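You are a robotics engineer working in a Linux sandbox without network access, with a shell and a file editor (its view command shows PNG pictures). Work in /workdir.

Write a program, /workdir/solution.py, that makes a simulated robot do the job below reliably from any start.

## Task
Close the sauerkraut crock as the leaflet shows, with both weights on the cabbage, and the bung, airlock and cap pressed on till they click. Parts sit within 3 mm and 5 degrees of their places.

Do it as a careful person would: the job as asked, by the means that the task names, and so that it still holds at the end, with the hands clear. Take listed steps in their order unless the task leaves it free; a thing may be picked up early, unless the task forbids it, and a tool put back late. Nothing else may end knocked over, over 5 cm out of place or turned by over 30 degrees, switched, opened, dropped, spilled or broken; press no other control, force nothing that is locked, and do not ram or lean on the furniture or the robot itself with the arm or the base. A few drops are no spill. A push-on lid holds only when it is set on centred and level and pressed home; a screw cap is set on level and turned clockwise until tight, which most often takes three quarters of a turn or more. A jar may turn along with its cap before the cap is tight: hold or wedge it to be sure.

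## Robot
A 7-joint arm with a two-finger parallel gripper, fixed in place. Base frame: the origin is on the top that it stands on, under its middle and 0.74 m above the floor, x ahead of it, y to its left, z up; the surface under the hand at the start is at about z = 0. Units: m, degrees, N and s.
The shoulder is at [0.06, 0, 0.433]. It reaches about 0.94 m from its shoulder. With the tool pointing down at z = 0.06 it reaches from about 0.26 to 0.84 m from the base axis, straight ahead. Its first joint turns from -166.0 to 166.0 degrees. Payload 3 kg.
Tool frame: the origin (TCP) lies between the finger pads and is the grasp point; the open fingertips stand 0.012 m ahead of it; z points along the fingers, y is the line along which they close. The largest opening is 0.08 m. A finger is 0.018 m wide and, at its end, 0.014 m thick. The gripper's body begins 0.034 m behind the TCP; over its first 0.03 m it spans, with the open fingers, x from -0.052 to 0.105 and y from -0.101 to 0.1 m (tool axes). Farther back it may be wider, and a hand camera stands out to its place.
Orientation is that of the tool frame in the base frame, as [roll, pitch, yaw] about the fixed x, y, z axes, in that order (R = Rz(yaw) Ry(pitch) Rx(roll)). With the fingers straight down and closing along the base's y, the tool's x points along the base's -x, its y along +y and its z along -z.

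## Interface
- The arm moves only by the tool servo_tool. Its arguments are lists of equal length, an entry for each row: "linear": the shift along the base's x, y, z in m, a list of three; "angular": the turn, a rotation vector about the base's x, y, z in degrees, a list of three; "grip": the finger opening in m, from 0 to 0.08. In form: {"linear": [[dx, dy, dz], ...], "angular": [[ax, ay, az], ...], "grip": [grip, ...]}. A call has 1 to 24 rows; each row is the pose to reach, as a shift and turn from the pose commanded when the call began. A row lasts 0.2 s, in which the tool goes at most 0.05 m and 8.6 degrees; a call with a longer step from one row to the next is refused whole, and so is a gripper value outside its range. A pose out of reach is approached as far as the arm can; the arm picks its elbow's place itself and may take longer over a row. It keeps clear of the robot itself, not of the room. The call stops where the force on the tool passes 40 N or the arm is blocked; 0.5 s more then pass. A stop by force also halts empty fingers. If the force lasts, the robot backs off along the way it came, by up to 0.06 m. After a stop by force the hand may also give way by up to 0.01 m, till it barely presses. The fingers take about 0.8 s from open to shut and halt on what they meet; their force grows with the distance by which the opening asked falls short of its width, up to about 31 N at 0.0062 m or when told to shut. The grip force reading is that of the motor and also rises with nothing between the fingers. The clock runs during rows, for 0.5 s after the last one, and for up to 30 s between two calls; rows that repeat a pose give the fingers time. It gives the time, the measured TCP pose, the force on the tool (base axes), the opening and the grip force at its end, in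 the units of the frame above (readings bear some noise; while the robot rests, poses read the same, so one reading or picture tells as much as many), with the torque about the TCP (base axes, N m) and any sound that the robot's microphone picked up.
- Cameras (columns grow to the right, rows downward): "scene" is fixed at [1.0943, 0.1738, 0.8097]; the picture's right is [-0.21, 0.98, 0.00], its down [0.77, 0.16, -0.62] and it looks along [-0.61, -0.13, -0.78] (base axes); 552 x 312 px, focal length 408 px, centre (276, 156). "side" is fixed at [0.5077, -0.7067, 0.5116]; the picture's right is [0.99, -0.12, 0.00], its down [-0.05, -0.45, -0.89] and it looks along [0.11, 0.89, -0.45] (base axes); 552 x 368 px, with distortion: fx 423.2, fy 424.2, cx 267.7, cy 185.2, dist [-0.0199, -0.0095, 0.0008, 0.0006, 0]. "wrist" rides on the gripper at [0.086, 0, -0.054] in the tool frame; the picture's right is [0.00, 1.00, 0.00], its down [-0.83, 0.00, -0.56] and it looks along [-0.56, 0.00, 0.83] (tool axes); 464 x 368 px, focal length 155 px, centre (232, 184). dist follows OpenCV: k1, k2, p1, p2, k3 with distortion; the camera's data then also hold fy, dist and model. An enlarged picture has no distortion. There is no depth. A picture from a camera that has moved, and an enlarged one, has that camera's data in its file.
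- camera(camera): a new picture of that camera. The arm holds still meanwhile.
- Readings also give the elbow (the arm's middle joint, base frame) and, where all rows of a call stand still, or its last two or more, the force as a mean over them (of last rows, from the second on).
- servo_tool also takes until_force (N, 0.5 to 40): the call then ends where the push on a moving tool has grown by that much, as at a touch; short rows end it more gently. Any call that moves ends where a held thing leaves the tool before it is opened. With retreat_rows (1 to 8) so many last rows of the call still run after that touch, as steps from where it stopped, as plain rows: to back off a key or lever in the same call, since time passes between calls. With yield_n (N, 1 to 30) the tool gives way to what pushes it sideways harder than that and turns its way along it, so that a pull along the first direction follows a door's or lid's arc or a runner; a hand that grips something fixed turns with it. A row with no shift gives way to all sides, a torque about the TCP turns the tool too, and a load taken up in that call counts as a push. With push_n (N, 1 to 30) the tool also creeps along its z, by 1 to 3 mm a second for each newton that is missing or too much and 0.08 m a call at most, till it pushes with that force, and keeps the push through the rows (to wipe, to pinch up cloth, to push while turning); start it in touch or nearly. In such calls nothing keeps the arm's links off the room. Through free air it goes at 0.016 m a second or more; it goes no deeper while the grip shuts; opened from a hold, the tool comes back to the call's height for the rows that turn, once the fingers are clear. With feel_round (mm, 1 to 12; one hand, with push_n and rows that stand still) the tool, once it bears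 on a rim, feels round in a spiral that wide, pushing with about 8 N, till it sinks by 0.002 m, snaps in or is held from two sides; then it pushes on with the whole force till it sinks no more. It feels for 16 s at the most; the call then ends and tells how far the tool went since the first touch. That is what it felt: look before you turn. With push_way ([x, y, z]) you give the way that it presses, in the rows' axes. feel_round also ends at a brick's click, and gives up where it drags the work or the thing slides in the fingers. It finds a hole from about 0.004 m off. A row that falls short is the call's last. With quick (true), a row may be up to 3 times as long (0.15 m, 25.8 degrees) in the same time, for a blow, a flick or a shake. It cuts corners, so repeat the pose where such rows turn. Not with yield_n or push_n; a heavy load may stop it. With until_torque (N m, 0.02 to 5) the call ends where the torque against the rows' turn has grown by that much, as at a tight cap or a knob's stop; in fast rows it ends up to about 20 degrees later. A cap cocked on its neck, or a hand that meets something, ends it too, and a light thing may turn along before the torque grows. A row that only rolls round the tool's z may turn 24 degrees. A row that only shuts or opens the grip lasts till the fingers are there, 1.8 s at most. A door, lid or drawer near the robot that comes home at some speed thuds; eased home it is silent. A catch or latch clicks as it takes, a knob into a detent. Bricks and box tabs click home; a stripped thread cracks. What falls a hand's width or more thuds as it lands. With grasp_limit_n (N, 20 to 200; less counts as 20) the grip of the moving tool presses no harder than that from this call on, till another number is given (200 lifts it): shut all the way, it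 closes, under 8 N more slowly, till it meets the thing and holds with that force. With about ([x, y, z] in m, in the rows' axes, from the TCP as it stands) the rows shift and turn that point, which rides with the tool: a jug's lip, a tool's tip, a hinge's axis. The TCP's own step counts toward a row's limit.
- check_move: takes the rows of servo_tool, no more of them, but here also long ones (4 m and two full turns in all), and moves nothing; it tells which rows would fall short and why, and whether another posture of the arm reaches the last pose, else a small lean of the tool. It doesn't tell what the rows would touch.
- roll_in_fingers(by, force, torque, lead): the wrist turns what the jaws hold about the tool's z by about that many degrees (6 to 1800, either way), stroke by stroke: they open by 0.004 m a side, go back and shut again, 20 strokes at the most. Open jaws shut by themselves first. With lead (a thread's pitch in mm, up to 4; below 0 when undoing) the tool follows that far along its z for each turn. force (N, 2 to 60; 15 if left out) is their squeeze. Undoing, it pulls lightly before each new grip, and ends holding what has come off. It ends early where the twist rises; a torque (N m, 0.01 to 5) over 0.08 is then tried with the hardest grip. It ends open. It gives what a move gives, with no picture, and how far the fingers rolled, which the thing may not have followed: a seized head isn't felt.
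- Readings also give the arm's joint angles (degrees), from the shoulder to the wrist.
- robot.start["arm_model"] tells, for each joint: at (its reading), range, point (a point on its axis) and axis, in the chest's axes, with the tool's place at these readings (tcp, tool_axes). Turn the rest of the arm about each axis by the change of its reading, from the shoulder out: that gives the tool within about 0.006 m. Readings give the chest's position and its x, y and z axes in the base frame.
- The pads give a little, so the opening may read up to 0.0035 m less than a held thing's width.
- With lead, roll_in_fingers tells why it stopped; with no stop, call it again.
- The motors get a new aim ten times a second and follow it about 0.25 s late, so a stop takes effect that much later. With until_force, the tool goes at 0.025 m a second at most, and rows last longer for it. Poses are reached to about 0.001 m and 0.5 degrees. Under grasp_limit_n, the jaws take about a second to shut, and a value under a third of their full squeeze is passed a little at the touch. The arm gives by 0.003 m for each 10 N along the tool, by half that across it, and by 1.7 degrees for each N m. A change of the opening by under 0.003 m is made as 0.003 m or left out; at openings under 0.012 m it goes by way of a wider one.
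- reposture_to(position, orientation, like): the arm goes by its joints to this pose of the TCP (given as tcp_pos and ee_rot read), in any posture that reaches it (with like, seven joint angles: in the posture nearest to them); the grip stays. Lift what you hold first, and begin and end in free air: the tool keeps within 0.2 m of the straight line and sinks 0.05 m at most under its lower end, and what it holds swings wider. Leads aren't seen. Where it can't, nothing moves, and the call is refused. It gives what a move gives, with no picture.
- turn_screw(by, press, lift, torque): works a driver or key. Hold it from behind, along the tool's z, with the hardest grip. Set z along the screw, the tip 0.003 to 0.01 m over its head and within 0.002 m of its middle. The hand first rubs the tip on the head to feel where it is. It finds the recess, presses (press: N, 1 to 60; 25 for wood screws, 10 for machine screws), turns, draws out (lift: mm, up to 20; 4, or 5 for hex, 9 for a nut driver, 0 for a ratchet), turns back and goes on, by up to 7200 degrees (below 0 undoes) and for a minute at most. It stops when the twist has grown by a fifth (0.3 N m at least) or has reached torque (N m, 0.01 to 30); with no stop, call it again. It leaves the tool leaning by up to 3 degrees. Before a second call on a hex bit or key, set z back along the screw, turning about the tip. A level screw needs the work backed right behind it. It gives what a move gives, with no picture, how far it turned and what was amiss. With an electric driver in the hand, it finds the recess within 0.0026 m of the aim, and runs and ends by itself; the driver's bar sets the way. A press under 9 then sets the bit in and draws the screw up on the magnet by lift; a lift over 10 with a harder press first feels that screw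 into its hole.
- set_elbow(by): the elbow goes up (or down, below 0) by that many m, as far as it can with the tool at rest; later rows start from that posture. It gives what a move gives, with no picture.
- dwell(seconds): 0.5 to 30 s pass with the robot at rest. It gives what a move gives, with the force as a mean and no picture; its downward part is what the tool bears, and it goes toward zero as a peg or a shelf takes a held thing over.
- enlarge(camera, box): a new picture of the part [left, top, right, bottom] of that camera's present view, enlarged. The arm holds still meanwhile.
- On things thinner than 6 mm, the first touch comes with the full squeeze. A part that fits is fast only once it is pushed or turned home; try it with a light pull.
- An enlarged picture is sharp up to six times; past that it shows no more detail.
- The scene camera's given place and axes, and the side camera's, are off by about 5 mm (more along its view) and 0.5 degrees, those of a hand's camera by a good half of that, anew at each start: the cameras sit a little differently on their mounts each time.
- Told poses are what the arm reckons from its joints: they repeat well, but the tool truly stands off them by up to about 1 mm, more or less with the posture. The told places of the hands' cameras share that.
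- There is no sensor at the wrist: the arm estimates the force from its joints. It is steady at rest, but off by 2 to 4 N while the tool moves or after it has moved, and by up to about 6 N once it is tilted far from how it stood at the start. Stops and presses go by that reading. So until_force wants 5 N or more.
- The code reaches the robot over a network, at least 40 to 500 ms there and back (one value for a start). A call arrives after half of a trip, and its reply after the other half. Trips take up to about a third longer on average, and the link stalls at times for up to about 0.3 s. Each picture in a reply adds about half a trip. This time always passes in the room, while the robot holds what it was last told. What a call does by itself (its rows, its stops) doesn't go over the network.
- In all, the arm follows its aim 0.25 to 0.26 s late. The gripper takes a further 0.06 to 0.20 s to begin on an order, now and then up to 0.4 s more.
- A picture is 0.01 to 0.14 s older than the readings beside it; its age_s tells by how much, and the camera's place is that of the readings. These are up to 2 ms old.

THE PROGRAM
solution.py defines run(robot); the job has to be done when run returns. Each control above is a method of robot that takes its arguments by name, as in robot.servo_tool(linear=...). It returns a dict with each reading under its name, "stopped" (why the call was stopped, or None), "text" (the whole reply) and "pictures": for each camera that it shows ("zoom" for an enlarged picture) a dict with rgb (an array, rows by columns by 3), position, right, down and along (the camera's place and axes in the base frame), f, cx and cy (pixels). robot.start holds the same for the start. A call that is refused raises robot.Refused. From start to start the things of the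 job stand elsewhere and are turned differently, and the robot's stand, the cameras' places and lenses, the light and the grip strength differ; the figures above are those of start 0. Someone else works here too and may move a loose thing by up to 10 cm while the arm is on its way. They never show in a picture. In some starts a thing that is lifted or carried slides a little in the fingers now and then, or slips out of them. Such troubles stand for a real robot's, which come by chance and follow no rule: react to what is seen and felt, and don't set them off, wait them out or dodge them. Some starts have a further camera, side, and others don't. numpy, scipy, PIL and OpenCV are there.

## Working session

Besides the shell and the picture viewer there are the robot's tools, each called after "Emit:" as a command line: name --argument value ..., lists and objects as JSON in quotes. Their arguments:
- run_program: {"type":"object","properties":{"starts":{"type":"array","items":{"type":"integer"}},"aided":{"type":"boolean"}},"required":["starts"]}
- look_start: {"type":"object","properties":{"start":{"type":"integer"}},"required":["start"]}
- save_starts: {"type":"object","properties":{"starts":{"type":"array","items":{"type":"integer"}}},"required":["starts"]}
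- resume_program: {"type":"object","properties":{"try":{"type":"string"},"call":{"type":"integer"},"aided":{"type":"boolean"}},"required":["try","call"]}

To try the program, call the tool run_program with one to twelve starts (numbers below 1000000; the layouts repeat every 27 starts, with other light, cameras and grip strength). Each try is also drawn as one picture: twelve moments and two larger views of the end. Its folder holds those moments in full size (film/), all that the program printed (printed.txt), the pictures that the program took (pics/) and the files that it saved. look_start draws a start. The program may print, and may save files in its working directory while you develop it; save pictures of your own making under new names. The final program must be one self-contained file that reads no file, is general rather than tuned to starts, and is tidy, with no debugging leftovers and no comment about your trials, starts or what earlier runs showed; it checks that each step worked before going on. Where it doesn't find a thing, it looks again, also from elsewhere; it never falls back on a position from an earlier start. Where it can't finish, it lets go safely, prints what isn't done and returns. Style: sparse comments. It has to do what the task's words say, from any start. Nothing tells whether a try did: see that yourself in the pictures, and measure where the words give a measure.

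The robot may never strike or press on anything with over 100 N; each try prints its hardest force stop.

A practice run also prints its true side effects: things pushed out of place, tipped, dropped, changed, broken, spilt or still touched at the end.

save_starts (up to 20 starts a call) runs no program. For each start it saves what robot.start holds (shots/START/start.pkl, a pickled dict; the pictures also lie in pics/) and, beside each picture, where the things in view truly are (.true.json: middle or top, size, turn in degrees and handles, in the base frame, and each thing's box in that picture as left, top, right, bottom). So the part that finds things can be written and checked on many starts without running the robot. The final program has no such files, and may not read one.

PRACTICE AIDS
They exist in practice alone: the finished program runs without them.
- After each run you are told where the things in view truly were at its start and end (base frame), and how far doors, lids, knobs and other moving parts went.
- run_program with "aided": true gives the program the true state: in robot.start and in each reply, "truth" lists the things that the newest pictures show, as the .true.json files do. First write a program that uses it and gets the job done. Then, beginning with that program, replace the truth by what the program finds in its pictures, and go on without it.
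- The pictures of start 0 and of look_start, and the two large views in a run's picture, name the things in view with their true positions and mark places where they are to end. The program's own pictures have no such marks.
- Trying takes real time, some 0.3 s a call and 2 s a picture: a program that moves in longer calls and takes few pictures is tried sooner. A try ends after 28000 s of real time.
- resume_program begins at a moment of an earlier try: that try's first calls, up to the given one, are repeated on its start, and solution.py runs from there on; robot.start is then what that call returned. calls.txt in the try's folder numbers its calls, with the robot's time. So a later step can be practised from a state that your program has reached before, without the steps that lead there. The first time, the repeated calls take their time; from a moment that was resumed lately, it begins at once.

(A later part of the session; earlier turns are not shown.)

```bash
cd /workdir && cat src/e_plan.py; cat dev/hooks.py
```

```text
# kind: its handles, each a width, the stretch of the axis that the pads may take and the best place on it (mm)
HANDLES = {"weight": [(20, 14, 31, 26)], "cover": [(44, 16, 33, 29)], "bung": [(30, 2, 28, 26)],
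           "airlock": [(38, 38, 88, 56), (9.6, 1, 18, 9)], "bell": [(23, 1, 41, 39)], "cap": [(46, 0, 11, 12)]}
EXITS = np.vstack([Z, unit(circle(.5, 1, 8)[0])])


def thickness(held):
    """The width of the handle that lies between the pads."""
    along = inv(held.pose)[2, 3] / MM
    return min(HANDLES[held.kind], key=lambda h: abs(along - np.clip(along, h[1], h[2])))[0] * MM


def grips(part, handle):
    """Tool poses that would hold the part by that handle, with a cost, cheapest first."""
    width, low, high, best = np.array(handle) * MM
    lies = abs(part.axis[2]) < .7
    spin, pitch = np.mgrid[0:360:5 if lies else 15, -175:181:5].reshape(2, -1)
    spin = spin + azimuth(part.pose[2, :2]) * lies
    steep = angle((part.pose @ facing(spin, pitch))[:, :3, 2], -Z) < 56
    spin, pitch = spin[steep], pitch[steep]
    index, height, back = np.array(list(itertools.product(
        range(len(spin)), np.linspace(low + 4 * MM, high + 5 * MM, 10), np.arange(0, 11, 2.5) * MM))).T
    spin, pitch = spin[index.astype(int)], pitch[index.astype(int)]
    local = frame(np.outer(height, Z)) @ facing(spin, pitch) @ frame(np.outer(back, -Z))
    tools = part.pose @ local
    x, _, z = np.moveaxis(apply(inv(local), np.outer(np.arange(low, high, MM), Z)), -1, 0) / MM
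    contact = np.clip(np.minimum(8.5 - np.abs(x), np.minimum(z + 7, 11.3 - z)) / 3, 0, 1).sum(1)
    cost = (np.abs(pitch - 70 * lies) / 25 + angle(tools[:, :3, 2], -Z) / 60 + 3 * np.abs(tools[:, 2, 1])
            + (back / .006) ** 2 + 2 * np.abs(height - best) / (high - low) + np.maximum(0, 9 - contact) / 3)
    corners = np.vstack([solid.corners for solid in PALM + fingers(width + 6 * MM)])
    above = (tools[:, 2, :3] @ corners.T).min(1) + tools[:, 2, 3] > MM
    order = np.argsort(cost)
    order = order[((contact > 4.5) & above & ((back == 0) | (np.abs(local[:, 2, 2]) < .9)))[order]]
    return tools[order], cost[order]


class Planner(Body):
    """Chooses grasps and ways to set things down that the arm can reach without touching anything."""

    def way_out(self, tool, q, opening, things, held=None, length=.055):
        """The best straight way from a tight place: its clearance, its shift and the posture at its end."""
        shifts = np.vstack([-tool[:3, 2], EXITS]) * length
        room = self.hand_room(frame(np.linspace(.12, 1, 7)[:, None, None] * shifts) @ tool, opening, things, held)
        ends, reached = self.arm.solve(frame(shifts) @ tool, np.tile(q, (len(shifts), 1)))
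        room = np.minimum(room.min(0), .4 * room[-1])
        liking = np.r_[1.5 * (held is None), 1.2, np.zeros(len(EXITS) - 1)] * MM
        best = np.argmax(np.where(reached, np.minimum(room, 5 * MM) + liking, -1))
        return room[best] if reached[best] else -1, shifts[best], ends[best]

    def reachable_grips(self, part):
        """Batch by batch, the grasps with room for hand and arm: cost, tool pose, opening and posture of each."""
        margins, things = np.array([7, 5, 3]) * MM, self.things + part.bumps[1:]
        for handle in HANDLES[part.kind]:
            width, (all_tools, all_costs), waiting = handle[0] * MM, grips(part, handle), np.zeros(0, int)
            for first in range(0, len(all_tools), 300):
                roomy = self.hand_room(all_tools[first:first + 300], width + 2 * margins[-1], things) > MM
                waiting = np.r_[waiting, first + np.flatnonzero(roomy)]
                if not len(waiting) or (len(waiting) < 120 and first + 300 < len(all_tools)):
                    continue
                tools, cost, waiting = all_tools[waiting], all_costs[waiting], waiting[:0]
                rooms = np.array([self.hand_room(tools, width + 2 * margin, things) for margin in margins])
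                margin = margins[(rooms.clip(max=4 * MM) + .1 * margins[:, None]).argmax(0)]
                q, strain = self.arm.postures(tools, self.things)
                cost += .5 * strain + np.maximum(0, 4 - rooms.max(0) / MM) / 3 + (margins[0] - margin) / .004
                order = np.argsort(cost)[:np.isfinite(cost).sum()]
                yield list(zip(cost[order], tools[order], width + 2 * margin[order], q[order]))

    def choose_grip(self, part, goals):
        """A grasp (tool, opening, approach shift, posture before it) for the first goal (seats, drop) that has one."""
        for (seats, drop), batches in zip(goals, itertools.tee(self.reachable_grips(part), len(goals))):
            placing, good, budget = {}, [], 150
            for batch in batches:
                for cost, tool, opening, q in batch:
                    held = part.at(inv(tool) @ part.pose)
                    key = tuple((held.pose[:3] * (30 * (part.kind == "weight"), 0, 30, 300)).round().ravel())
                    if key not in placing:
                        placing[key] = self.choose_place(held, seats, drop, part)[0]
                    if np.isfinite(placing[key]):
                        budget -= 1
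                        way_in, shift, before = self.way_out(tool, q, opening, self.things)
                        if way_in > MM and self.way_out(tool, q, thickness(held), self.besides(part), held)[0] > -MM:
                            good.append((cost + placing[key], tool, opening, shift, before))
                    if len(good) == 10 or not budget:
                        break
                if good:
                    return min(good, key=lambda g: g[0])[1:]
                if not budget:
                    break
        return None

    def choose_place(self, held, seats, drop, part=None):
        """Cost, seat, height above it to let go at, and posture to look from, for the best way to set a held part."""
        things = self.besides(part)
        opening = thickness(held) + 8 * MM
        if held.kind != "weight":
            seats = (seats[:, None] @ turn(Z, np.arange(0, 360, 15))).reshape(-1, 4, 4)
        seats = seats[angle((seats @ inv(held.pose))[:, :3, 2], -Z) < 100]
        if not len(seats):
            return np.inf, None, None, None
        tools = seats @ inv(held.pose)
        heights = np.arange(0, drop + MM, 2 * MM)
        free = self.hand_room(frame(heights[:, None, None] * Z) @ tools, opening, things) > 1.8 * MM
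        height = heights[free.argmax(0)]
        tools = frame(np.outer(height, Z)) @ tools
        looks = np.array([self.look_pose(held, seat, things) for seat in seats])
        body = gap(PALM_SKIN, tools, things)
        usable = np.flatnonzero(free.any(0) & (self.hand_room(np.linspace(tools, looks, 4)[1:], opening, things).min(0) > 2 * MM)
                                & (self.hand_room(looks, opening, things, held) > 8 * MM))
        if not len(usable):
            return np.inf, None, None, None
        q, strain = self.arm.postures(looks[usable], things)
        lower, reached = self.arm.solve(tools[usable], q)
        reached &= self.arm.link_room(self.arm.balls(lower)[1], things) > 8 * MM
        cost = np.where(reached, .3 * (strain + self.arm.strain(lower)[0]), np.inf)
        cost += height[usable] / .012 + (.03 - body[usable]) / .015 + .05 * np.abs(q - self.joints).sum(1) * (part is None)
        best = np.argmin(cost)
        return cost[best], seats[usable[best]], height[usable[best]], q[best]

    @staticmethod
    def headroom(held, seat, things):
        """How far above its seat the part has to be to clear what stands under and round it."""
        corners = held.at(seat).corners
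        tops = [t.corners[:, 2].max() for t in things if t.kind not in ("leaflet", "stand")
                and np.linalg.norm((t.centre - seat[:3, 3])[:2]) < .045]
        return max(0, max(tops, default=0) - corners[:, 2].min())

    def look_pose(self, held, seat, things):
        """The tool pose that holds the part well clear above the seat."""
        return frame(Z * (self.headroom(held, seat, things) + .028)) @ seat @ inv(held.pose)

    def vantage(self, thing, others):
        """The nearest tool pose from which enough of the thing shows past the hand and what it holds."""
        ahead = unit(np.cross(self.tool[:3, 1], Z))
        shifts = [by * ahead + up * Z for by in np.arange(-10, 11) * .012 for up in (0, .02, .04, .06)]
        shifts = np.array(sorted(shifts, key=np.linalg.norm))
        tools = frame(shifts) @ self.tool
        q, usable = self.arm.solve(tools, np.tile(self.joints, (len(tools), 1)))
        usable &= self.arm.link_room(self.arm.balls(q)[1], self.things) > 8 * MM
        usable &= self.hand_room(np.linspace(self.tool, tools, 5)[1:], self.opening, self.things, self.held).min(0) > 6 * MM
        hand, best, most = self.hand(), self.tool, 0
        for tool in tools[usable]:
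            _, way, weight = Sight(tool @ MOUNT, hand.at(tool)).outline(thing, others)
            shown = np.linalg.eigvalsh(way[:, :2].T * np.abs(weight) @ way[:, :2])[0]
            if shown > 1.15 * most:
                best, most = tool, shown
            if most > 25:
                break
        return best

    def spare_seats(self, part):
        """Free places on the boards where the part could rest: those for standing, then those for lying."""
        others = [t for t in self.besides(part) if "board" not in t.kind]
        shares = np.array(list(itertools.product((-.4, 0, .4), (-.6, -.3, 0, .3, .6), [1])))
        spots = np.vstack([apply(t.pose, t.shape.high * shares) for t in self.things if "board" in t.kind])
        cost = np.abs(np.linalg.norm(spots - self.arm.foot, axis=1) - .48) - 3 * clearance(others, spots + .025 * Z, .12)
        for tilt in {"airlock": [90], "weight": [0], "cover": [0]}.get(part.kind, [0, 90]):
            seats = []
            for spot in spots[np.argsort(cost)[:2]]:
                for stance in turn(Z, azimuth(self.arm.foot - spot) + np.array([0, -50, 50, 180])) @ turn(Y, tilt):
                    rest = part.at(stance)
                    rest = part.at(frame(spot - np.r_[rest.centre[:2], rest.corners[:, 2].min()]) @ stance)
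                    if clearance(others, rest.corners).min() > 8 * MM:
                        seats.append(rest.pose)
            if seats:
                yield np.array(seats)

    def choose_push(self, part):
        """A stroke with a fingertip (tool, opening, approach shift, posture, stroke) that brings the part into the open."""
        others, rng = self.besides(part), np.random.default_rng(part.pushes)
        tall = [t for t in others if t.kind in ("crock", "leaflet", "stand")]
        lengths, count, strokes = np.arange(9) * .01, 2500, []
        for way in heading(np.arange(0, 360, 15)):
            line = np.outer(lengths, way)
            reach = np.linalg.norm((part.centre + line - self.arm.foot)[:, :2], axis=1)
            gain = clearance(tall, part.corners * (1, 1, 0) + .08 * Z + line[:, None], .075).mean(1)
            gain -= np.maximum(0, np.abs(reach - .5) - .2) + .08 * lengths
            slides = np.minimum.accumulate(clearance(others, part.corners + MM * Z + line[:, None]).min(1)) > -2 * MM
            gain = np.where(slides, gain - gain[0], -1)
            for opening in (0, .08) if gain.max() > 0 else ():
                tools = turn(Z, rng.uniform(0, 360, count)) @ turn(Y, rng.uniform(0, 55, count))
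                tools = tools @ facing(rng.uniform(0, 360, count))
                tips = np.outer(rng.choice((-1, 1), count), Y) * (opening > 0) * .047 + .009 * Z
                behind = ((part.centre - part.corners) @ way).max() + rng.uniform(.008, .018, count)
                places = part.centre - np.outer(behind, way) + np.outer(rng.uniform(-4, 3, count) * MM, Z)
                tools[:, :3, 3] = places - np.einsum("nij,nj->ni", tools[:, :3, :3], tips)
                tools = tools[self.hand_room(tools, opening, self.things) > 1.5 * MM][:80]
                free = self.hand_room(frame(line[1:, None] + .005 * way) @ tools, opening, others) > 1.5 * MM
                for tool, steps in zip(tools, np.minimum.accumulate(free).sum(0)):
                    moved = gain[:steps + 1].argmax()
                    worth = gain[moved] - angle(tool[:3, 2], -Z) * .1 * MM
                    if moved > 1:
                        strokes.append((worth, tool, opening, line[moved] + .005 * way))
        for _, tool, opening, stroke in sorted(strokes, key=lambda s: -s[0])[:200]:
            (q,), (strain,) = self.arm.postures(tool[None], self.things)
            if np.isfinite(strain) and self.arm.solve((frame(stroke) @ tool)[None], q[None])[1][0]:
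                room, shift, before = self.way_out(tool, q, opening, self.things)
                if room > MM:
                    return tool, opening, shift, before, stroke
        return None


# ---- development wrapper ----
import pickle, time, traceback
np.set_printoptions(precision=1, suppress=True, linewidth=200)
LOG, TRUE, STATES = [], {}, []
DIAG = open('diag.txt', 'w'); _print = print
def print(*a): _print(*a, file=DIAG, flush=True)
KIND = {'airlock bell':'bell','airlock dust cap':'cap','clear airlock':'airlock','crock leaflet':'leaflet','half moon weight':'weight','rubber bung':'bung','sauerkraut crock':'crock','wooden crock cover':'cover','airlock board':'small board','crock lid board':'large board'}
class Spy:
    def __init__(s, r): s.r = r; s.start = r.start; s.Refused = r.Refused; s.last = {k: v for k, v in r.start.items() if k != 'pictures'}; s.tag = ''; s.n = 0
    def __getattr__(s, name):
        def call(**kw):
            s.n += 1
            try: out = getattr(s.r, name)(**kw)
            except s.r.Refused as e: print('     REFUSED', s.n, name, str(e)[:150]); raise
            if name in ('camera', 'enlarge'):
                LOG.append(dict(tag=s.tag, n=s.n, cam=kw['camera'], pic=list(out['pictures'].values())[0], last=s.last, truth=out.get('truth')))
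                if out.get('truth'):
                    for k in {t['name'] for t in out['truth']}: TRUE[KIND.get(k, k)] = [t for t in out['truth'] if t['name'] == k]
            elif 'tcp_pos' in out:
                s.last = {k: v for k, v in out.items() if k != 'pictures'}
                heard = [l for l in out['text'].splitlines() if l.startswith('heard')]
                if out['stopped'] or heard: print('     #%d %s z=%.1f F=%s %s %s' % (s.n, name, out['tcp_pos'][2] * 1000, np.array(out['ft_force']), str(out['stopped'] or '')[:110], heard))
            return out
        return call
def say(t, pose=None):
    t = t if pose is None else t.at(pose)
    T = TRUE.get(t.kind)
    e = ''
    if T:
        b = min(T, key=lambda u: np.linalg.norm(u['centre'] - t.centre)); e = ' err%s tilt%s' % (np.round(1000 * (t.centre - b['centre']), 1), b['tilt'])
    return '%s c%s az%.0f tilt%.1f m%.2f%s' % (t.kind, t.centre * 1000, azimuth(t.axis if angle(t.axis, Z) > 20 else t.pose[:3, 0]), angle(t.axis, Z), t.merit, e)
def wrap(name, after=None, before=None):
    f = getattr(Job, name)
    def g(self, *a, **k):
        old = self.robot.tag; self.robot.tag = name; t0 = time.process_time()
        if before: print('#%d p%d %s %s' % (self.robot.n, len(LOG), name, before(self, *a)))
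        try: r = f(self, *a, **k)
        finally: self.robot.tag = old
        if after: print('  #%d p%d %s: %s [%.0fs]' % (self.robot.n, len(LOG), name, after(self, r, *a), time.process_time() - t0))
        return r
    setattr(Job, name, g)
def snap(j):
    STATES.append(dict(n=j.robot.n, things=[(t.kind, t.pose, t.clicked) for t in j.things], stack=[j.things.index(t) for t in j.stack if t in j.things], lens=j.lens, table=j.table, joints=j.joints)); return len(STATES) - 1
def gdesc(j, r, part, *a):
    if r is None: return '%s none (state %d)' % (part.kind, snap(j))
    loc = inv(part.pose) @ r[0]
    return ('BOLD ' if j.caution < .002 else '') + '%s lean %.0f roll %.0f beta %.0f s %.0f off %.0f open %.0f room %.1f (state %d)' % (part.kind, angle(r[0][:3, 2], -Z), 90 - angle(r[0][:3, 1], Z), np.degrees(np.arctan2(loc[2, 0], -loc[2, 2])), loc[2, 3] * 1000, 1000 * np.hypot(*loc[:2, 3]), r[1] * 1000, 1000 * j.hand_room(r[0], r[1], j.things), snap(j))
wrap('calibrate', lambda j, r: j.lens[:3, 3] * 1000)
wrap('calibrate_tilt', lambda j, r: Rot.from_matrix(j.lens[:3, :3]).as_rotvec(degrees=True) * 100)
wrap('vantage', lambda j, r, *a: (r - j.tool)[:3, 3] * 1000)
wrap('sight', lambda j, r, t: '%s m%.2f %s' % (r * 1000, LAST[0], say(t).split('m0.')[-1]))
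wrap('survey', lambda j, r: '\n    '.join([''] + [say(t) for t in j.things[1:]]))
wrap('inspect', lambda j, r, t, *a: '%s %s' % (r, say(t)))
wrap('find', lambda j, r, *a: say(r), lambda j, *a: a)
wrap('misfit', lambda j, r, t: np.array(r))
wrap('choose_grip', gdesc)
wrap('pick', lambda j, r, *a: 'width %.1f' % (j.opening * 1000))
wrap('measure_held', lambda j, r: 'o%s axis%s m%.2f %s' % (j.held.pose[:3, 3] * 1000, np.degrees(np.arcsin(j.held.axis)), LAST[1], say(j.held, j.tool @ j.held.pose).split('m0.00')[1]))
wrap('lower', lambda j, r, seat, *a: 'let go at %s from seat' % ((j.things[-1].pose - seat)[:3, 3] * 1000))
wrap('follow_crock', lambda j, r: say(j.stack[0]))
wrap('push', lambda j, r, t, *a: a[-1] * 1000)
wrap('press', lambda j, r, t: t.clicked)
_slide = Body.slide
def slide(self, goal, *a, **k):
    r = _slide(self, goal, *a, **k)
    if self.robot.tag == 'lower' and self.held: print('     slide dev', ((self.tool - goal) @ self.held.pose)[:3, 3] * 1000, 'rot', Rot.from_matrix((self.tool @ inv(goal))[:3, :3]).as_rotvec(degrees=True), 'F', np.array(self.reply['ft_force']))
    return r
Body.slide = slide
_correct = Job.correct
def correct(self, thing, *a, **k):
    p = thing.centre; r = _correct(self, thing, *a, **k)
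    if self.robot.tag != 'survey': print('     correct', thing.kind, r, (thing.centre - p) * 1000, 'm%.2f' % LAST[0])
    return r
Job.correct = correct
LAST = [0, 0]; _fit = fit
def fit(*a, **k):
    r = _fit(*a, **k); LAST[0] = r.merit
    no = max(v.no for v in a[1])
    if r.kind != 'pads' and (no not in FITS or (FITS[no][0] == r.kind and FITS[no][2] < r.merit)): FITS[no] = (r.kind, r.pose, r.merit)
    LAST[1] = FITS[no][2] if no in FITS else 0
    return r
FITS = {}; _view_of = Body.view_of
def view_of(self, *a, **k):
    v = _view_of(self, *a, **k); v.no = len(LOG) - 1; LOG[-1]['lens'] = self.lens; return v
Body.view_of = view_of
_run = run
def run(robot):
    try: _run(Spy(robot))
    except Exception: print(traceback.format_exc()[-900:]); _print('CRASH')
    finally:
        for i, f in FITS.items(): LOG[i]['fit'] = f
        pickle.dump(LOG, open('log.pkl', 'wb')); pickle.dump(STATES, open('states.pkl', 'wb')); print('cpu %.0f s' % time.process_time())
```

```bash
cd /workdir && sed -n 1,250p src/f_job.py
```

```text
ORDER = ("weight", "weight", "cover", "bung", "airlock", "bell", "cap")
PRESSED = ("bung", "airlock", "cap")
SQUEEZE = {"weight": 200, "cover": 200, "bung": 22, "airlock": 26, "bell": 22, "cap": 22}
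# kind: what it is set on, its seat in that thing's frame, and how far above that it may be let go (mm)
SEATS = {"weight": ("crock", (28, 0, 72), 0), "cover": ("crock", (0, 0, 108), 0), "bung": ("cover", (0, 0, 15.5), 8),
         "airlock": ("bung", (0, 0, 10), 0), "bell": ("airlock", (0, 0, 39), 36), "cap": ("airlock", (0, 0, 80), 0)}
# kind: the merit from which a look from afar is believed, and the one needed from close by
BELIEF = {"crock": (.45, .5), "leaflet": (.42, .42), "large board": (.48, .45), "small board": (.42, .45),
          "socket": (.55, .45), "weight": (.55, .45), "cover": (.45, .45), "bung": (.5, .45), "airlock": (.45, .33),
          "bell": (.6, .4), "cap": (.5, .45)}


class Job(Planner):
    def __init__(self, robot):
        super().__init__(robot)
        self.stack = []
        self.table = None
        self.carried = None
        self.attempts = 0

    def known(self, kind):
        return [t for t in self.things if t.kind == kind]

    def host(self, kind):
        return next(t for t in self.stack if t.kind == SEATS[kind][0])

    def calibrate(self):
        """Finds how the wrist camera sits on its mount, from where it sees the finger pads."""
        self.set_grip(.04)
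        view = self.photo(apply(self.tool, np.array([-.03 * Y, .03 * Y])), .02)
        view.hand = None
        guess = Thing("pads", self.tool, pads(self.opening))
        starts = [guess.at(self.tool @ frame(np.array(by) * 3 * MM)) for by in itertools.product((-1, 1), repeat=3)]
        seen = max((fit(t, [view], doubt(3, .01)) for t in starts), key=lambda t: t.merit)
        if seen.merit > .4:
            self.lens = frame(-(inv(self.tool) @ seen.pose)[:3, 3])
        self.set_grip(.08)

    def calibrate_tilt(self):
        """Turns the hand half round above the crock; the crock seems to move as far as the camera is tilted."""
        crock, depth, seen = self.stack[0], .16, []
        q, strain = self.arm.postures(frame(crock.top + depth * Z) @ facing(np.arange(0, 360, 90)), self.things)
        if not np.isfinite(strain.min()):
            return
        for roll in sorted(np.radians([-135, 45]), key=lambda roll: abs(roll - self.joints[6])):
            self.travel(np.r_[q[strain.argmin(), :6], roll])
            seen.append(fit(crock, [self.picture_of(crock)], doubt((3, 3, .5), (.1, .1, 2)), self.besides(crock)))
        error = (seen[1].top - seen[0].top) / 2 @ self.tool[:3, :3]
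        if min(t.merit for t in seen) > BELIEF["crock"][1] and np.linalg.norm(error) < 2.5 * MM:
            self.lens = twisted(self.lens, np.r_[0, 0, 0, np.cross(error, Z) / depth], 0 * Z)

    def survey(self):
        """Finds the crock, the leaflet and the boards from high up, then the parts round each board."""
        unseen = Thing("unseen")
        self.things.append(unseen)
        self.shift(Z * max(0, .45 - self.tool[2, 3]))
        bearing = azimuth(self.tool[:3, 3] - self.arm.foot)
        for aside in (0, -35, 35, -70, 70, -105, 105):
            spot = self.arm.foot + .48 * heading(bearing + aside)
            self.face(spot, .62, toward=self.arm.foot - spot)
            if self.table is None:
                self.calibrate()
            view = self.photo()
            self.table = view.ground(spot)
            crock = next(iter(seek("crock", view, spot, .9, [], self.table)), None)
            if crock and crock.merit > .3:
                view = self.picture_of(crock, .03)
                crock = best_reading(fit(crock, [view], doubt((4, 4, 1), .1)), [view], [])
                if crock.merit > BELIEF["crock"][0]:
                    break
        else:
            raise Trouble("the crock is not to be seen")
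        self.things.append(crock)
        self.stack.append(crock)
        self.find_fixtures(unseen)
        self.calibrate_tilt()
        self.inspect(crock)
        for name, kinds in (("large board", ("cover", "weight", "weight")),
                            ("small board", ("socket", "cap", "bung", "airlock", "bell"))):
            for board in self.known(name):
                view = self.follow_board(board)
                for kind in kinds:
                    self.adopt(kind, view, board.centre, .44)
        for kind in ("cover", "weight", "cap", "bung", "airlock", "bell"):
            while len(self.known(kind)) < ORDER.count(kind):
                self.find(kind)

    def find_fixtures(self, unseen):
        middle = self.stack[0].pose[:3, 3] * (1, 1, 0)
        out = unit(middle - self.arm.foot)
        for toward in (-out, np.cross(Z, out), np.cross(out, Z), out):
            self.face(middle, .62, toward=toward)
            view = self.photo()
            self.table = view.ground(middle)
            for kind, span in (("leaflet", .34), ("large board", .7), ("small board", .7)):
                if not self.known(kind):
                    self.adopt(kind, view, middle, span)
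            if all(self.known(kind) for kind in ("leaflet", "large board", "small board")):
                break
        if not self.known("leaflet"):
            raise Trouble("the leaflet is not to be seen, so the arm cannot keep clear of it")
        self.things.remove(unseen)

    def adopt(self, kind, view, spot, span):
        others = [t for t in self.things if t.kind != "unseen"]
        found = seek(kind, view, spot * (1, 1, 0), span, others, self.table)
        if found and kind in FIXTURES and found[0].merit > .25:
            close = self.picture_of(found[0])
            found = [fit(found[0], [close], doubt((3, 3, 1), (.2, .2, 1.5)), others)]
        if found and found[0].merit > BELIEF[kind][0]:
            self.things.append(found[0])

    def correct(self, thing, views, spread):
        """Moves the thing to where the pictures show it, if they do."""
        seen = fit(thing, views, spread, self.besides(thing))
        if seen.merit > BELIEF[thing.kind][1]:
            thing.pose = seen.pose
        return seen.merit > BELIEF[thing.kind][1]

    def inspect(self, thing):
        """Measures the thing closely from above and from a side; tells whether it was there."""
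        others, needed = self.besides(thing), BELIEF[thing.kind][1]
        distance = .13 + .6 * thing.shape.size
        aim = thing.top if thing.axis[2] > .7 else thing.centre
        self.face(aim, distance, subject=thing)
        above = self.picture_of(thing, .02)
        seen = fit(thing, [above], doubt(3.5, (.2, .2, 2) if thing.kind == "crock" else 5), others, tries=3)
        if seen.merit < .7 * needed:
            return False
        toward = None
        if abs(seen.axis[2]) < .7:
            toward = max(seen.axis, -seen.axis, key=lambda way: clearance(
                others, seen.centre + np.outer((.04, .07, .1), unit(way + Z))).sum() - .01 * way @ unit(aim - self.arm.foot))
        sunk = thing.kind in ("weight", "bell") and thing.centre[2] > .07
        self.face(aim, distance, 22 if sunk else 42, toward, thing)
        seen = best_reading(seen, [above, self.picture_of(seen)], others)
        if seen.merit < needed:
            return False
        thing.pose, thing.views, thing.merit = seen.pose, seen.views, seen.merit
        return True

    def find(self, kind, near=None):
        """Looks for a part from one place after another, beginning where it was last."""
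        middle = self.stack[0].pose[:3, 3] * (1, 1, 0)
        boards = [(t.pose[:3, 3] * (1, 1, 0), .44) for t in self.things if "board" in t.kind]
        spots = boards if kind in ("weight", "cover") else boards[::-1]
        spots.append((middle + Z * (.123 if len(self.stack) > 3 else .072), .15))
        spots += [(middle + radius * heading(a), .36) for radius, step in ((.16, 90), (.36, 45)) for a in range(0, 360, step)]
        if near is not None:
            spots = sorted([(near * (1, 1, 0), .34)] + spots, key=lambda s: np.linalg.norm(s[0] - near))
        for spot, span in spots:
            try:
                self.face(spot, .18 + .4 * span)
            except Trouble:
                continue
            for thing in seek(kind, self.photo(spot, .55 * span), spot, span, self.things, self.table)[:2]:
                if thing.merit > .55 * BELIEF[kind][0] and self.inspect(thing) and clash(thing, self.things) < 4 * MM:
                    self.things.append(thing)
                    return thing
        raise Trouble(f"the {kind} is not to be seen")

    def locate(self, kind):
        """The next part of that kind, freshly measured."""
        loose = [t for t in self.known(kind) if t not in self.stack]
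        part = max(loose, key=lambda t: t.centre[2] - .01 * np.linalg.norm(t.centre - self.arm.foot), default=None)
        if part and self.inspect(part):
            return part
        self.things = self.besides(part)
        return self.find(kind, part and part.centre)

    def follow_crock(self):
        """Checks where the crock stands; if it was moved, all that is on it went along."""
        crock = self.stack[0]
        middle = crock.pose[:3, 3] * (1, 1, 0)
        for toward in heading(azimuth(self.arm.foot - middle) + np.array([0, 70, -70])):
            self.face(crock.centre, .42, 30, toward, crock)
            views = [self.photo(crock.centre, .2)]
            seen = fit(crock, views, doubt((2, 2, .5), (.1, .1, 1)), self.besides(crock))
            if seen.merit > .7 * BELIEF["crock"][1] and np.linalg.norm(seen.centre - crock.centre) < 4 * MM:
                return
            others = [t for t in self.besides(crock) if t not in self.stack]
            for seen in seek("crock", views[0], middle, .26, others, None)[:1]:
                seen = best_reading(seen.at(frame(seen.pose[:3, 3], crock.pose[:3, :3])), views, others)
                if seen.merit > .7 * BELIEF["crock"][1]:
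                    moved = seen.pose @ inv(crock.pose)
                    for thing in self.stack:
                        thing.pose = moved @ thing.pose
                    return

    def follow_board(self, board):
        """Measures the board anew, with the socket that the small one bears; gives the picture."""
        self.face(board.centre, .36)
        view, before = self.photo(board.centre, .23), board.pose
        self.correct(board, [view], doubt((6, 6, .7), (.2, .2, 3)))
        for socket in self.known("socket") if board.kind == "small board" else ():
            socket.pose = board.pose @ inv(before) @ socket.pose
        return view

    def seats(self, kind):
        base = levelled(self.host(kind).pose)
        seats = base @ turn(Z, np.array([0, 180] if kind == "weight" else [0])) @ frame(np.array(SEATS[kind][1]) * MM)
        taken = [t for t in self.stack if t.kind == kind]
        return seats[clearance(taken, seats[:, :3, 3] + .02 * Z) > .01]

    def misfit(self, part):
        """How far the part is from its seat: sideways and upward (mm), tilted and turned (degrees)."""
        host = self.host(part.kind)
        if np.linalg.norm(part.centre - host.top) < .06:
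            self.correct(host, part.views, doubt(1.5, .3))
        pose = squared(part).pose if part.kind == "bell" and part.top[2] < host.top[2] else part.pose
        off = min(inv(self.seats(part.kind)) @ pose, key=lambda T: np.linalg.norm(T[:3, 3]))
        aside, up = np.split(apply(off, part.shape.centre)[0] - part.shape.centre, [2])
        turned = abs(azimuth(off[:3, 0])) if part.kind == "weight" else 0
        return np.linalg.norm(aside) / MM, up[0] / MM, angle(off[:3, 2], Z), turned

    def holds(self, held):
        return .6 * thickness(held) < self.opening < thickness(held) + 2.5 * MM

    def pick(self, part, tool, opening, shift, posture):
        self.set_grip(opening)
        self.travel(posture)
        seen = fit(part, [self.picture_of(part)], doubt(1.2, 1), self.besides(part), tries=0)
        if seen.merit < .75 * BELIEF[part.kind][1]:
            raise Trouble(f"the {part.kind} is no longer where it was")
        tool = frame(seen.centre - part.centre) @ tool
        part.pose = seen.pose
        self.slide(frame(.75 * shift) @ tool)
        if not self.slide(tool, .004, until_force=8):
            self.slide(tool)
        elif np.linalg.norm(self.tool[:3, 3] - tool[:3, 3]) > 2.5 * MM:
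            part.bumps = part.bumps[-2:] + [Thing("bump", self.tool @ frame(3 * MM * Z), Shape(fingers(opening)[::2]))]
            self.shift(shift)
            raise Trouble(f"the hand met something on its way to the {part.kind}")
        self.set_grip(0, grasp_limit_n=SQUEEZE[part.kind])
        if not self.holds(part.at(inv(self.tool) @ part.pose)):
            self.set_grip(opening)
            self.shift(shift)
            raise Trouble(f"the {part.kind} was not caught")
        self.things, part.bumps = self.besides(part), []
        self.carried, self.held, self.attempts = part, part.at(inv(self.tool) @ part.pose), 0
        if self.shift(self.way_out(self.tool, self.joints, self.opening, self.things, self.held)[1], .012):
            raise Trouble(self.reply["stopped"])
        self.measure_held()

    def measure_held(self):
        """Finds how the part sits in the fingers now; a soft one may be squashed between them."""
        view = self.picture_of(self.held.at(self.tool @ self.held.pose), .008)
        view.hand = self.hand(loaded=False)
```

```bash
cd /workdir && sed -n 250,480p src/f_job.py
```

```text
        view.hand = self.hand(loaded=False)
        kind, width, readings = self.held.kind, thickness(self.held), []
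        for narrowed in (1, .1 + .9 * self.opening / width)[:1 + (self.opening < width - 2 * MM)]:
            squash = inv(self.held.pose) @ np.diag([1, narrowed, 1, 1]) @ self.held.pose
            for scale in (1, 2.5):
                spread = scale * doubt((2, .6, 2), (1.5, 4, 3), self.tool)
                seen = fit(self.held.at(self.tool @ self.held.pose @ squash), [view], spread)
                readings.append((seen.merit, inv(self.tool) @ seen.pose @ inv(squash)))
        merit, pose = max(readings, key=lambda r: r[0])
        if merit < BELIEF[kind][1]:
            raise Trouble(f"the {kind} does not sit in the fingers as expected")
        self.held = self.held.at(pose)

    def sight(self, host):
        """The shift from where the host was thought to be to where the camera sees it from here."""
        group = [host, self.host("bung")] if host.kind == "bung" else [host]
        mark = Thing(host.kind, host.pose, SHAPES["bung in cover" if host.kind == "bung" else host.kind])
        others = self.besides(*group)
        if self.slide(self.vantage(mark, others), .02):
            raise Trouble(self.reply["stopped"])
        seen = fit(mark, [self.picture_of(mark)], doubt((2, 2, .6), .2), others)
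        found = seen.merit > BELIEF[host.kind][1]
        if not found and self.attempts < 2:
            raise Trouble(f"the {host.kind} is not seen where it was")
        shift = found * (seen.top - mark.top)
        for thing in group:
            thing.pose = frame(shift) @ thing.pose
        return shift

    def place(self, seats, drop, host=None):
        """Carries the held part to one of the seats, lines it up by sight and sets it down, if the hand can."""
        kind = self.held.kind
        cost, seat, _, posture = self.choose_place(self.held, seats, drop)
        if not np.isfinite(cost):
            return False
        self.travel(posture)
        if host:
            seat = frame(self.sight(host)) @ seat
        for _ in range(4):
            self.measure_held()
            if kind != "weight":
                seat = frame(seat[:3, 3]) @ levelled(frame(R=(self.tool @ self.held.pose)[:3, :3]), seat[:3, 2])
            look = self.look_pose(self.held, seat, self.things)
            swing = Rot.from_matrix((look @ inv(self.tool))[:3, :3]).magnitude()
            if swing < .03 and np.linalg.norm((look - self.tool)[:3, 3]) < 4 * MM:
                break
            if self.hand_room(look, self.opening, self.things, self.held) < 4 * MM or self.slide(look, .012):
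                raise Trouble(f"the {kind} could not be lined up")
        self.lower(seat, drop)
        return True

    def lower(self, seat, drop):
        part, opening = self.carried, thickness(self.held) + 8 * MM
        tool = seat @ inv(self.held.pose)
        heights = np.arange(0, drop + 3.5 * MM, .5 * MM)
        free = self.hand_room(frame(np.outer(heights, Z)) @ tool, opening, self.things) > 1.3 * MM
        if not free.any():
            raise Trouble(f"the hand would not fit over the {part.kind}'s place")
        height = heights[free.argmax()]
        entry = frame(Z * (max(self.headroom(self.held, seat, self.things), height) + 5 * MM)) @ tool
        over = frame(Z * max(0, (self.tool - entry)[2, 3])) @ entry
        clicks = self.clicks
        if any(self.slide(pose, .012) for pose in (over, entry, entry)):
            raise Trouble(self.reply["stopped"])
        self.slide(frame(Z * (height if height else -2.5 * MM)) @ tool, 1.2 * MM, until_force=7)
        short = (self.tool - tool)[2, 3] - height
        if short > 3.5 * MM:
            self.slide(over, .012)
            raise Trouble(f"the {part.kind} stopped {short / MM:.0f} mm short of its place")
        self.let_go(opening)
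        part.pose = frame(Z * (seat - part.pose)[2, 3]) @ part.pose
        part.clicked, part.presses = self.clicks > clicks, 0

    def let_go(self, opening):
        self.carried.pose = self.tool @ self.held.pose
        self.set_grip(opening)
        self.things.append(self.carried)
        self.carried = self.held = None
        self.shift(self.way_out(self.tool, self.joints, opening, self.things)[1], .008)

    def press(self, part):
        """Presses on the part with the fingertips, ever harder, till it clicks."""
        opening = .022 if part.kind == "airlock" else 0
        tools = frame(part.top + .04 * Z) @ facing(np.arange(0, 360, 20))
        q, strain = self.arm.postures(tools, self.things)
        cost = strain + .2 * np.abs(q - self.joints).sum(1) + 100 * (.03 - self.hand_room(tools, opening, self.things))
        self.set_grip(opening)
        self.travel(q[np.argmin(cost)])
        if not self.correct(part, [self.picture_of(part)], doubt(1.2, 1)):
            raise Trouble(f"the {part.kind} is no longer where it was")
        touch = frame(part.top + .012 * Z, tools[np.argmin(cost), :3, :3])
        self.slide(frame(4 * MM * Z) @ touch)
        clicks, rest = self.clicks, self.reply["ft_force"][2]
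        for _ in range(24):
            self.note(self.robot.servo_tool(linear=[[0, 0, -1.2 * MM]], angular=[[0, 0, 0]], grip=[self.grip]))
            if self.clicks > clicks or self.reply["stopped"] or self.reply["ft_force"][2] - rest > 32:
                break
        part.clicked, part.presses = self.clicks > clicks, part.presses + 1
        self.slide(frame(.04 * Z) @ touch, .012)

    def push(self, part, tool, opening, shift, posture, stroke):
        part.pushes += 1
        self.set_grip(opening)
        self.travel(posture)
        if not self.slide(tool, .004, until_force=8):
            self.shift(stroke, .004, until_force=10)
            part.pose = frame(unit(stroke) * max(0, unit(stroke) @ (self.tool - tool)[:3, 3] - 5 * MM)) @ part.pose
            self.shift(-.1 * stroke)
        self.shift(self.way_out(self.tool, self.joints, opening, self.besides(part))[1], .012)

    def fetch(self, part):
        """Picks the part so that it can go to its seat; else moves it, or a neighbour in its way, to a better place."""
        goals = [(self.seats(part.kind), SEATS[part.kind][2] * MM)] + [(s, 4 * MM) for s in self.spare_seats(part)]
        near = [t for t in self.besides(part, *self.stack)
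                if t.kind in ORDER and clearance([t], part.corners, .06).min() < .05]
        for self.caution in np.array([3, 1, -1]) * MM:
            grip = self.choose_grip(part, goals)
            if grip:
                return self.pick(part, *grip)
            if self.caution > 2 * MM:
                continue
            while near:
                thing = near.pop()
                grip = self.inspect(thing) and self.choose_grip(thing, [(s, 4 * MM) for s in self.spare_seats(thing)])
                if grip:
                    return self.pick(thing, *grip)
            stroke = part.centre[2] < .06 and self.choose_push(part)
            if stroke:
                return self.push(part, *stroke)
        part.bumps, part.pushes = [], part.pushes + 1
        raise Trouble(f"the {part.kind} cannot be grasped")

    def deliver(self, wanted):
        """Sets the held part on its seat; if it is not its turn or that fails, on a board."""
        part = self.carried
        self.attempts += 1
        if part.kind == wanted and self.attempts <= 3:
            if self.place(self.seats(wanted), SEATS[wanted][2] * MM, self.host(wanted)):
                part.placings += 1
                return
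        if not any(self.place(seats, 4 * MM) for seats in self.spare_seats(part)):
            raise Trouble(f"the {part.kind} cannot be set down as it is held")

    def step(self):
        wanted = ORDER[len(self.stack) - 1]
        if self.held:
            return self.deliver(wanted)
        self.set_grip(.08)
        self.caution = 3 * MM
        part = self.locate(wanted)
        aside, up, tilt, turned = self.misfit(part)
        ease = 2 if part.clicked else min(1.4, .8 + .2 * part.placings)
        play = 7 if wanted == "bell" else 2 * ease  # the fingers cannot reach a bell that is in the airlock
        if wanted in PRESSED and not part.clicked and part.presses < 2 and aside < 3 and -3 < up < 6 and tilt < 7:
            self.press(part)
        elif aside < play and -3.5 < up < 2 * ease and tilt < 3.5 * ease and turned < 3 * ease:
            part.offset = aside
            self.stack.append(part)
        else:
            self.fetch(part)

    def recover(self):
        """Frees the hand and checks whatever the trouble may have changed."""
        lost = None
        if self.held:
            self.set_grip(0)
            if not self.holds(self.held):
                lost = self.held.at(self.tool @ self.held.pose)
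                self.carried = self.held = None
        if self.hand_room(self.tool, self.opening, self.things, self.held) < .015:
            self.shift(self.way_out(self.tool, self.joints, self.opening, self.things, self.held)[1], .012)
        low = self.tool[:3, 3] * (1, 1, 0)
        if not self.held:
            self.set_grip(.08)
            for board in [t for t in self.things if "board" in t.kind and t.distance(low[None], .08)[0] < .07]:
                self.follow_board(board)
        self.follow_crock()
        if lost:
            self.find(lost.kind, lost.centre)
            del self.stack[1 if len(self.stack) < 4 else -1:]

    def assemble(self):
        troubles, shaken = 0, False
        for _ in range(70):
            try:
                if shaken:
                    shaken = False
                    self.recover()
                self.step()
            except Trouble as trouble:
                troubles, shaken = troubles + 1, True
                if troubles > 14:
                    raise
                print(f"Trying again: {trouble}.")
            if len(self.stack) > len(ORDER):
                return

    def withdraw(self):
        """Sets down whatever the hand still holds, on a board or else where it is, and moves the hand clear."""
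        with suppress(Trouble):
            if self.held:
                self.deliver(None)
        if self.held:
            self.shift(-self.tool[2, 3] * Z, .004, until_force=6)
            self.let_go(thickness(self.held) + 8 * MM)
        with suppress(Trouble):
            if self.stack:
                self.face(self.stack[0].top, .5)

    def finish(self):
        try:
            self.survey()
            self.assemble()
        except Trouble as trouble:
            print(f"Giving up: {trouble}.")
        self.withdraw()
        undone = [f"the {kind} is not in its place" for kind in ORDER[max(0, len(self.stack) - 1):]]
        undone += [f"the {t.kind} was not heard to click" for t in self.stack if t.kind in PRESSED and not t.clicked]
        undone += [f"the {t.kind} sits {t.offset:.0f} mm off centre" for t in self.stack if t.offset > 3]
        print(f"Not done: {'; '.join(undone)}." if undone else "The crock is closed.")


def run(robot):
    Job(robot).finish()
```

```bash
cd /workdir && ls -la runs/014_start9 runs/014_start14 | head -40; tail -12 runs/014_start9/diag.txt; tail -8 runs/014_start9/calls.txt | cut -c1-250; cat runs/014_start9/printed.txt | tail; echo ----; tail -12 runs/014_start14/diag.txt; tail -5 runs/014_start14/calls.txt | cut -c1-250; cat runs/014_start14/printed.txt | tail
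```

```text
runs/014_start14:
total 1500
drwxr-xr-x  4 agent agent    4096 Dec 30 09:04 .
drwxr-xr-x 48 agent agent    4096 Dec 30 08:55 ..
-rw-r--r--  1 agent agent    4230 Jan  1  1970 calls.txt
-rw-r--r--  1 agent agent    6686 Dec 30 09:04 diag.txt
drwxr-xr-x  2 agent agent    4096 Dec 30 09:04 film
-rw-r--r--  1 agent agent 1410382 Jan  1  1970 film.png
drwxr-xr-x  2 agent agent    4096 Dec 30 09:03 pics
-rw-r--r--  1 agent agent       0 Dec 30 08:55 printed.txt
-rw-r--r--  1 agent agent   88193 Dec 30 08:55 solution.py

runs/014_start9:
total 1520
drwxr-xr-x  4 agent agent    4096 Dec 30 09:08 .
drwxr-xr-x 48 agent agent    4096 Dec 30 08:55 ..
-rw-r--r--  1 agent agent    6604 Jan  1  1970 calls.txt
-rw-r--r--  1 agent agent    9668 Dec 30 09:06 diag.txt
drwxr-xr-x  2 agent agent    4096 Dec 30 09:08 film
-rw-r--r--  1 agent agent 1427057 Jan  1  1970 film.png
drwxr-xr-x  2 agent agent    4096 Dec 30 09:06 pics
-rw-r--r--  1 agent agent       0 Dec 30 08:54 printed.txt
-rw-r--r--  1 agent agent   88193 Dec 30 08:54 solution.py
  #273 p68 measure_held: o[-5.7 -0.1  2.8] axis[50.8 -0.1 39.2] m0.79  err[ 1.2 -0.4  1.2] tilt91 [0s]
     slide dev [-0.6 -0.6  0.2] rot [-0.1  0.2 -0.1] F [-0.9 -0.2  0.5]
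     slide dev [ 0.5 -0.2  0.2] rot [ 0.2 -0.2 -0. ] F [0.1 0.1 0.6]
     slide dev [-0.5  0.8 -0.3] rot [ 0.2 -0.2 -0. ] F [-0.3  1.   1. ]
     #277 servo_tool z=26.0 F=[-1.3  0.2  1.1] stopped in row 7: the force on the tool changed by as much as was asked; the commanded pose now lies on the ro []
     slide dev [0.1 0.  3.5] rot [-0.2  0.5 -0.1] F [-1.3  0.2  1.1]
  #279 p68 lower: let go at [0.1 0.  0. ] from seat [0s]
  #285 p70 inspect: True bell c[232.8 562.9  20.9] az23 tilt90.0 m0.69 err[ 1.8 -0.1  1.9] tilt90 [2s]
  #285 p70 misfit: [ 217.9 -172.9   90.     0. ] [0s]
  #285 p70 choose_grip: bell lean 20 roll 0 beta 70 s 39 off 5 open 37 room 4.4 (state 6) [2s]
  #295 p72 measure_held: o[-32.7  -0.3  17.9] axis[ 70.6   0.3 -19.4] m0.74  err[2.5 0.5 0.7] tilt90 [0s]
  #295 p72 pick: width 22.4 [0s]
289 465.4 s enlarge
290 466.3 s servo_tool
291 469.1 s servo_tool
292 469.9 s servo_tool
293 471.4 s servo_tool
294 473.0 s servo_tool
295 473.1 s enlarge
296 476.2 s reposture_to
----
  #153 p45 lower: let go at [-0.  0.  0.] from seat [0s]
  #160 p47 inspect: True bung c[332.8 452.2 139.7] az-8 tilt0.0 m0.81 err[0.8 0.2 1.7] tilt0 [2s]
     correct cover True [-0.2  0.2 -0.2] m0.68
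  #160 p47 misfit: [0.7 1.9 0.  0. ] [1s]
     correct bung True [-0.  -0.1  0.1] m0.85
     #178 servo_tool z=164.2 F=[-3.6 -8.5 27.3]  ['heard: snap']
  #179 p48 press: True [0s]
  #186 p50 inspect: True bung c[333.  452.7 138.6] az-8 tilt0.0 m0.82 err[0.  0.7 1.6] tilt0 [2s]
     correct cover True [-0.   0.2  0.1] m0.72
  #186 p50 misfit: [0.3 0.7 0.  0. ] [1s]
  #193 p52 inspect: True airlock c[328.1 722.4  28.6] az1 tilt89.9 m0.76 err[1.1 0.4 1.6] tilt90 [2s]
  #193 p52 misfit: [ 269.8 -150.    89.9    0. ] [0s]
189 345.2 s reposture_to
190 345.5 s enlarge
191 347.8 s reposture_to
192 349.4 s reposture_to
193 349.6 s enlarge
```

```bash
cd /workdir && cat dev/t7.py; cat dev/simplan.py; grep -h cpu runs/01[34]*/diag.txt; free -m; cat /sys/fs/cgroup/memory.max /sys/fs/cgroup/memory.events 2>/dev/null
```

```text
from why import *
for a in sys.argv[1:]:
    j,part=stuck(a); t0=time.time(); print(a,play(j),' '.join(j.log),'%.0fs'%(time.time()-t0),flush=True)
from plantest import *
WORLDS=sorted(int(f.split('_')[-1][:-4]) for f in glob.glob('/workdir/dev/world_*.pkl'))
class Kin(Job):
    def go(s,q):
        if route(s.arm,s.joints,q,s.room) is None: s.log.append('NOWAY')
        s.joints=q; s.tool=s.arm.forward(q[None])[0][0]
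    def home(s):
        s.opening=.08; s.joints=np.radians([azimuth(s.stack[0].centre),-5,0,120,0,60,-45]); s.tool=s.arm.forward(s.joints[None])[0][0]
    def inspect(s,t): return True
    def pick(s,part,tool,opening,shift,posture):
        s.opening=opening; s.go(posture); s.things=s.besides(part); s.carried,s.held,s.attempts=part,part.at(inv(tool)@part.pose),0
        s.opening=thickness(s.held); q=s.arm.solve(tool[None],posture[None])[0][0]
        s.joints=s.way_out(tool,q,s.opening,s.things,s.held)[2]; s.log.append('pick %s %.0f%s'%(part.kind,angle(tool[:3,2],-Z),'' if s.caution>.002 else '!%.0f'%(s.caution*1000)))
    def push(s,part,tool,opening,shift,posture,stroke):
        part.pushes+=1; s.opening=opening; s.go(posture); part.pose=frame(stroke-.005*unit(stroke))@part.pose; s.log.append('push %s %.0f'%(part.kind,1000*np.linalg.norm(stroke)))
    def place(s,seats,drop,host=None):
        cost,seat,_,q=s.choose_place(s.held,seats,drop)
        if not np.isfinite(cost): return False
        s.go(q); s.carried.pose=seat; s.things.append(s.carried); s.log.append('seat' if host else 'stage'); s.carried=s.held=None; return True
def world(seed):
    rng=np.random.default_rng(seed); s=WORLDS[seed%len(WORLDS)]; j=job(s); j.__class__=Kin; j.log=[]
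    for t in [t for t in j.things if t.kind in ORDER][::-1]:
        big=t.kind in('weight','cover'); home=j.known('large board' if big else 'small board')[0]; others=j.besides(t)
        for _ in range(300):
            lie=rng.random()<{'bung':.25,'bell':.45,'airlock':1}.get(t.kind,0)
            st=turn(Z,rng.uniform(0,360))@turn(Y,90*lie); u=t.at(st)
            spot=apply(home.pose,rng.uniform(-1,1,3)*((.11,.18,0) if big else (.14,.15,0)))[0]
            u=set_down(t.at(frame(spot*(1,1,0)-u.centre*(1,1,0))@st),[o for o in others if 'board' in o.kind])
            if clearance(others,np.linspace(u.centre,u.corners,5)+.0005*Z).min()>0 and clearance([u],np.vstack([o.corners for o in others if 'board' not in o.kind])).min()>0 and abs(u.centre[:2]-j.things[0].centre[:2]).max()>.2 and np.linalg.norm((u.centre-j.arm.foot)[:2])<.81: t.pose=u.pose; break
    return j,s
def play(j):
    bad=0
    for _ in range(30):
        if len(j.stack)>7: return True
        k=ORDER[len(j.stack)-1]
        try:
            if j.held: j.deliver(k); continue
            j.home(); j.caution=3*MM; part=max([t for t in j.known(k) if t not in j.stack],key=lambda t:t.centre[2])
            if j.log and j.log[-1]=='seat' and part.centre[2]>.07: j.stack.append(part); j.log[-1]='|'; continue
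            j.stuck=part; j.fetch(part)
        except Trouble as e:
            j.log.append('T:'+str(e)[4:]); bad+=1
            if bad>=2: return False
    return False
if __name__=='__main__':
    for seed in (range(*map(int,sys.argv[1].split(':'))) if ':' in sys.argv[1] else map(int,sys.argv[1:])):
        t0=time.time(); j,s=world(seed); ok=play(j)
        hard=[x.strip() for x in ' '.join(j.log).split('|') if any(w in x for w in('stage','push','T:','NOWAY'))]
        print(seed,'w%d'%s,'ok' if ok else 'FAIL','%.0fs'%(time.time()-t0),' | '.join(hard),flush=True)
        if not ok: pickle.dump(([(t.kind,t.pose) for t in j.things],[j.things.index(t) for t in j.stack],j.things.index(j.stuck) if j.stuck in j.things else -1,s),open(f'/workdir/dev/stuck_{seed}.pkl','wb'))
cpu 165 s
cpu 556 s
cpu 244 s
cpu 163 s
cpu 205 s
cpu 192 s
cpu 140 s
cpu 270 s
cpu 228 s
cpu 156 s
cpu 184 s
cpu 151 s
cpu 150 s
               total        used        free      shared  buff/cache   available
Mem:            3984         283        3775          13          99        3700
Swap:              0           0           0
```

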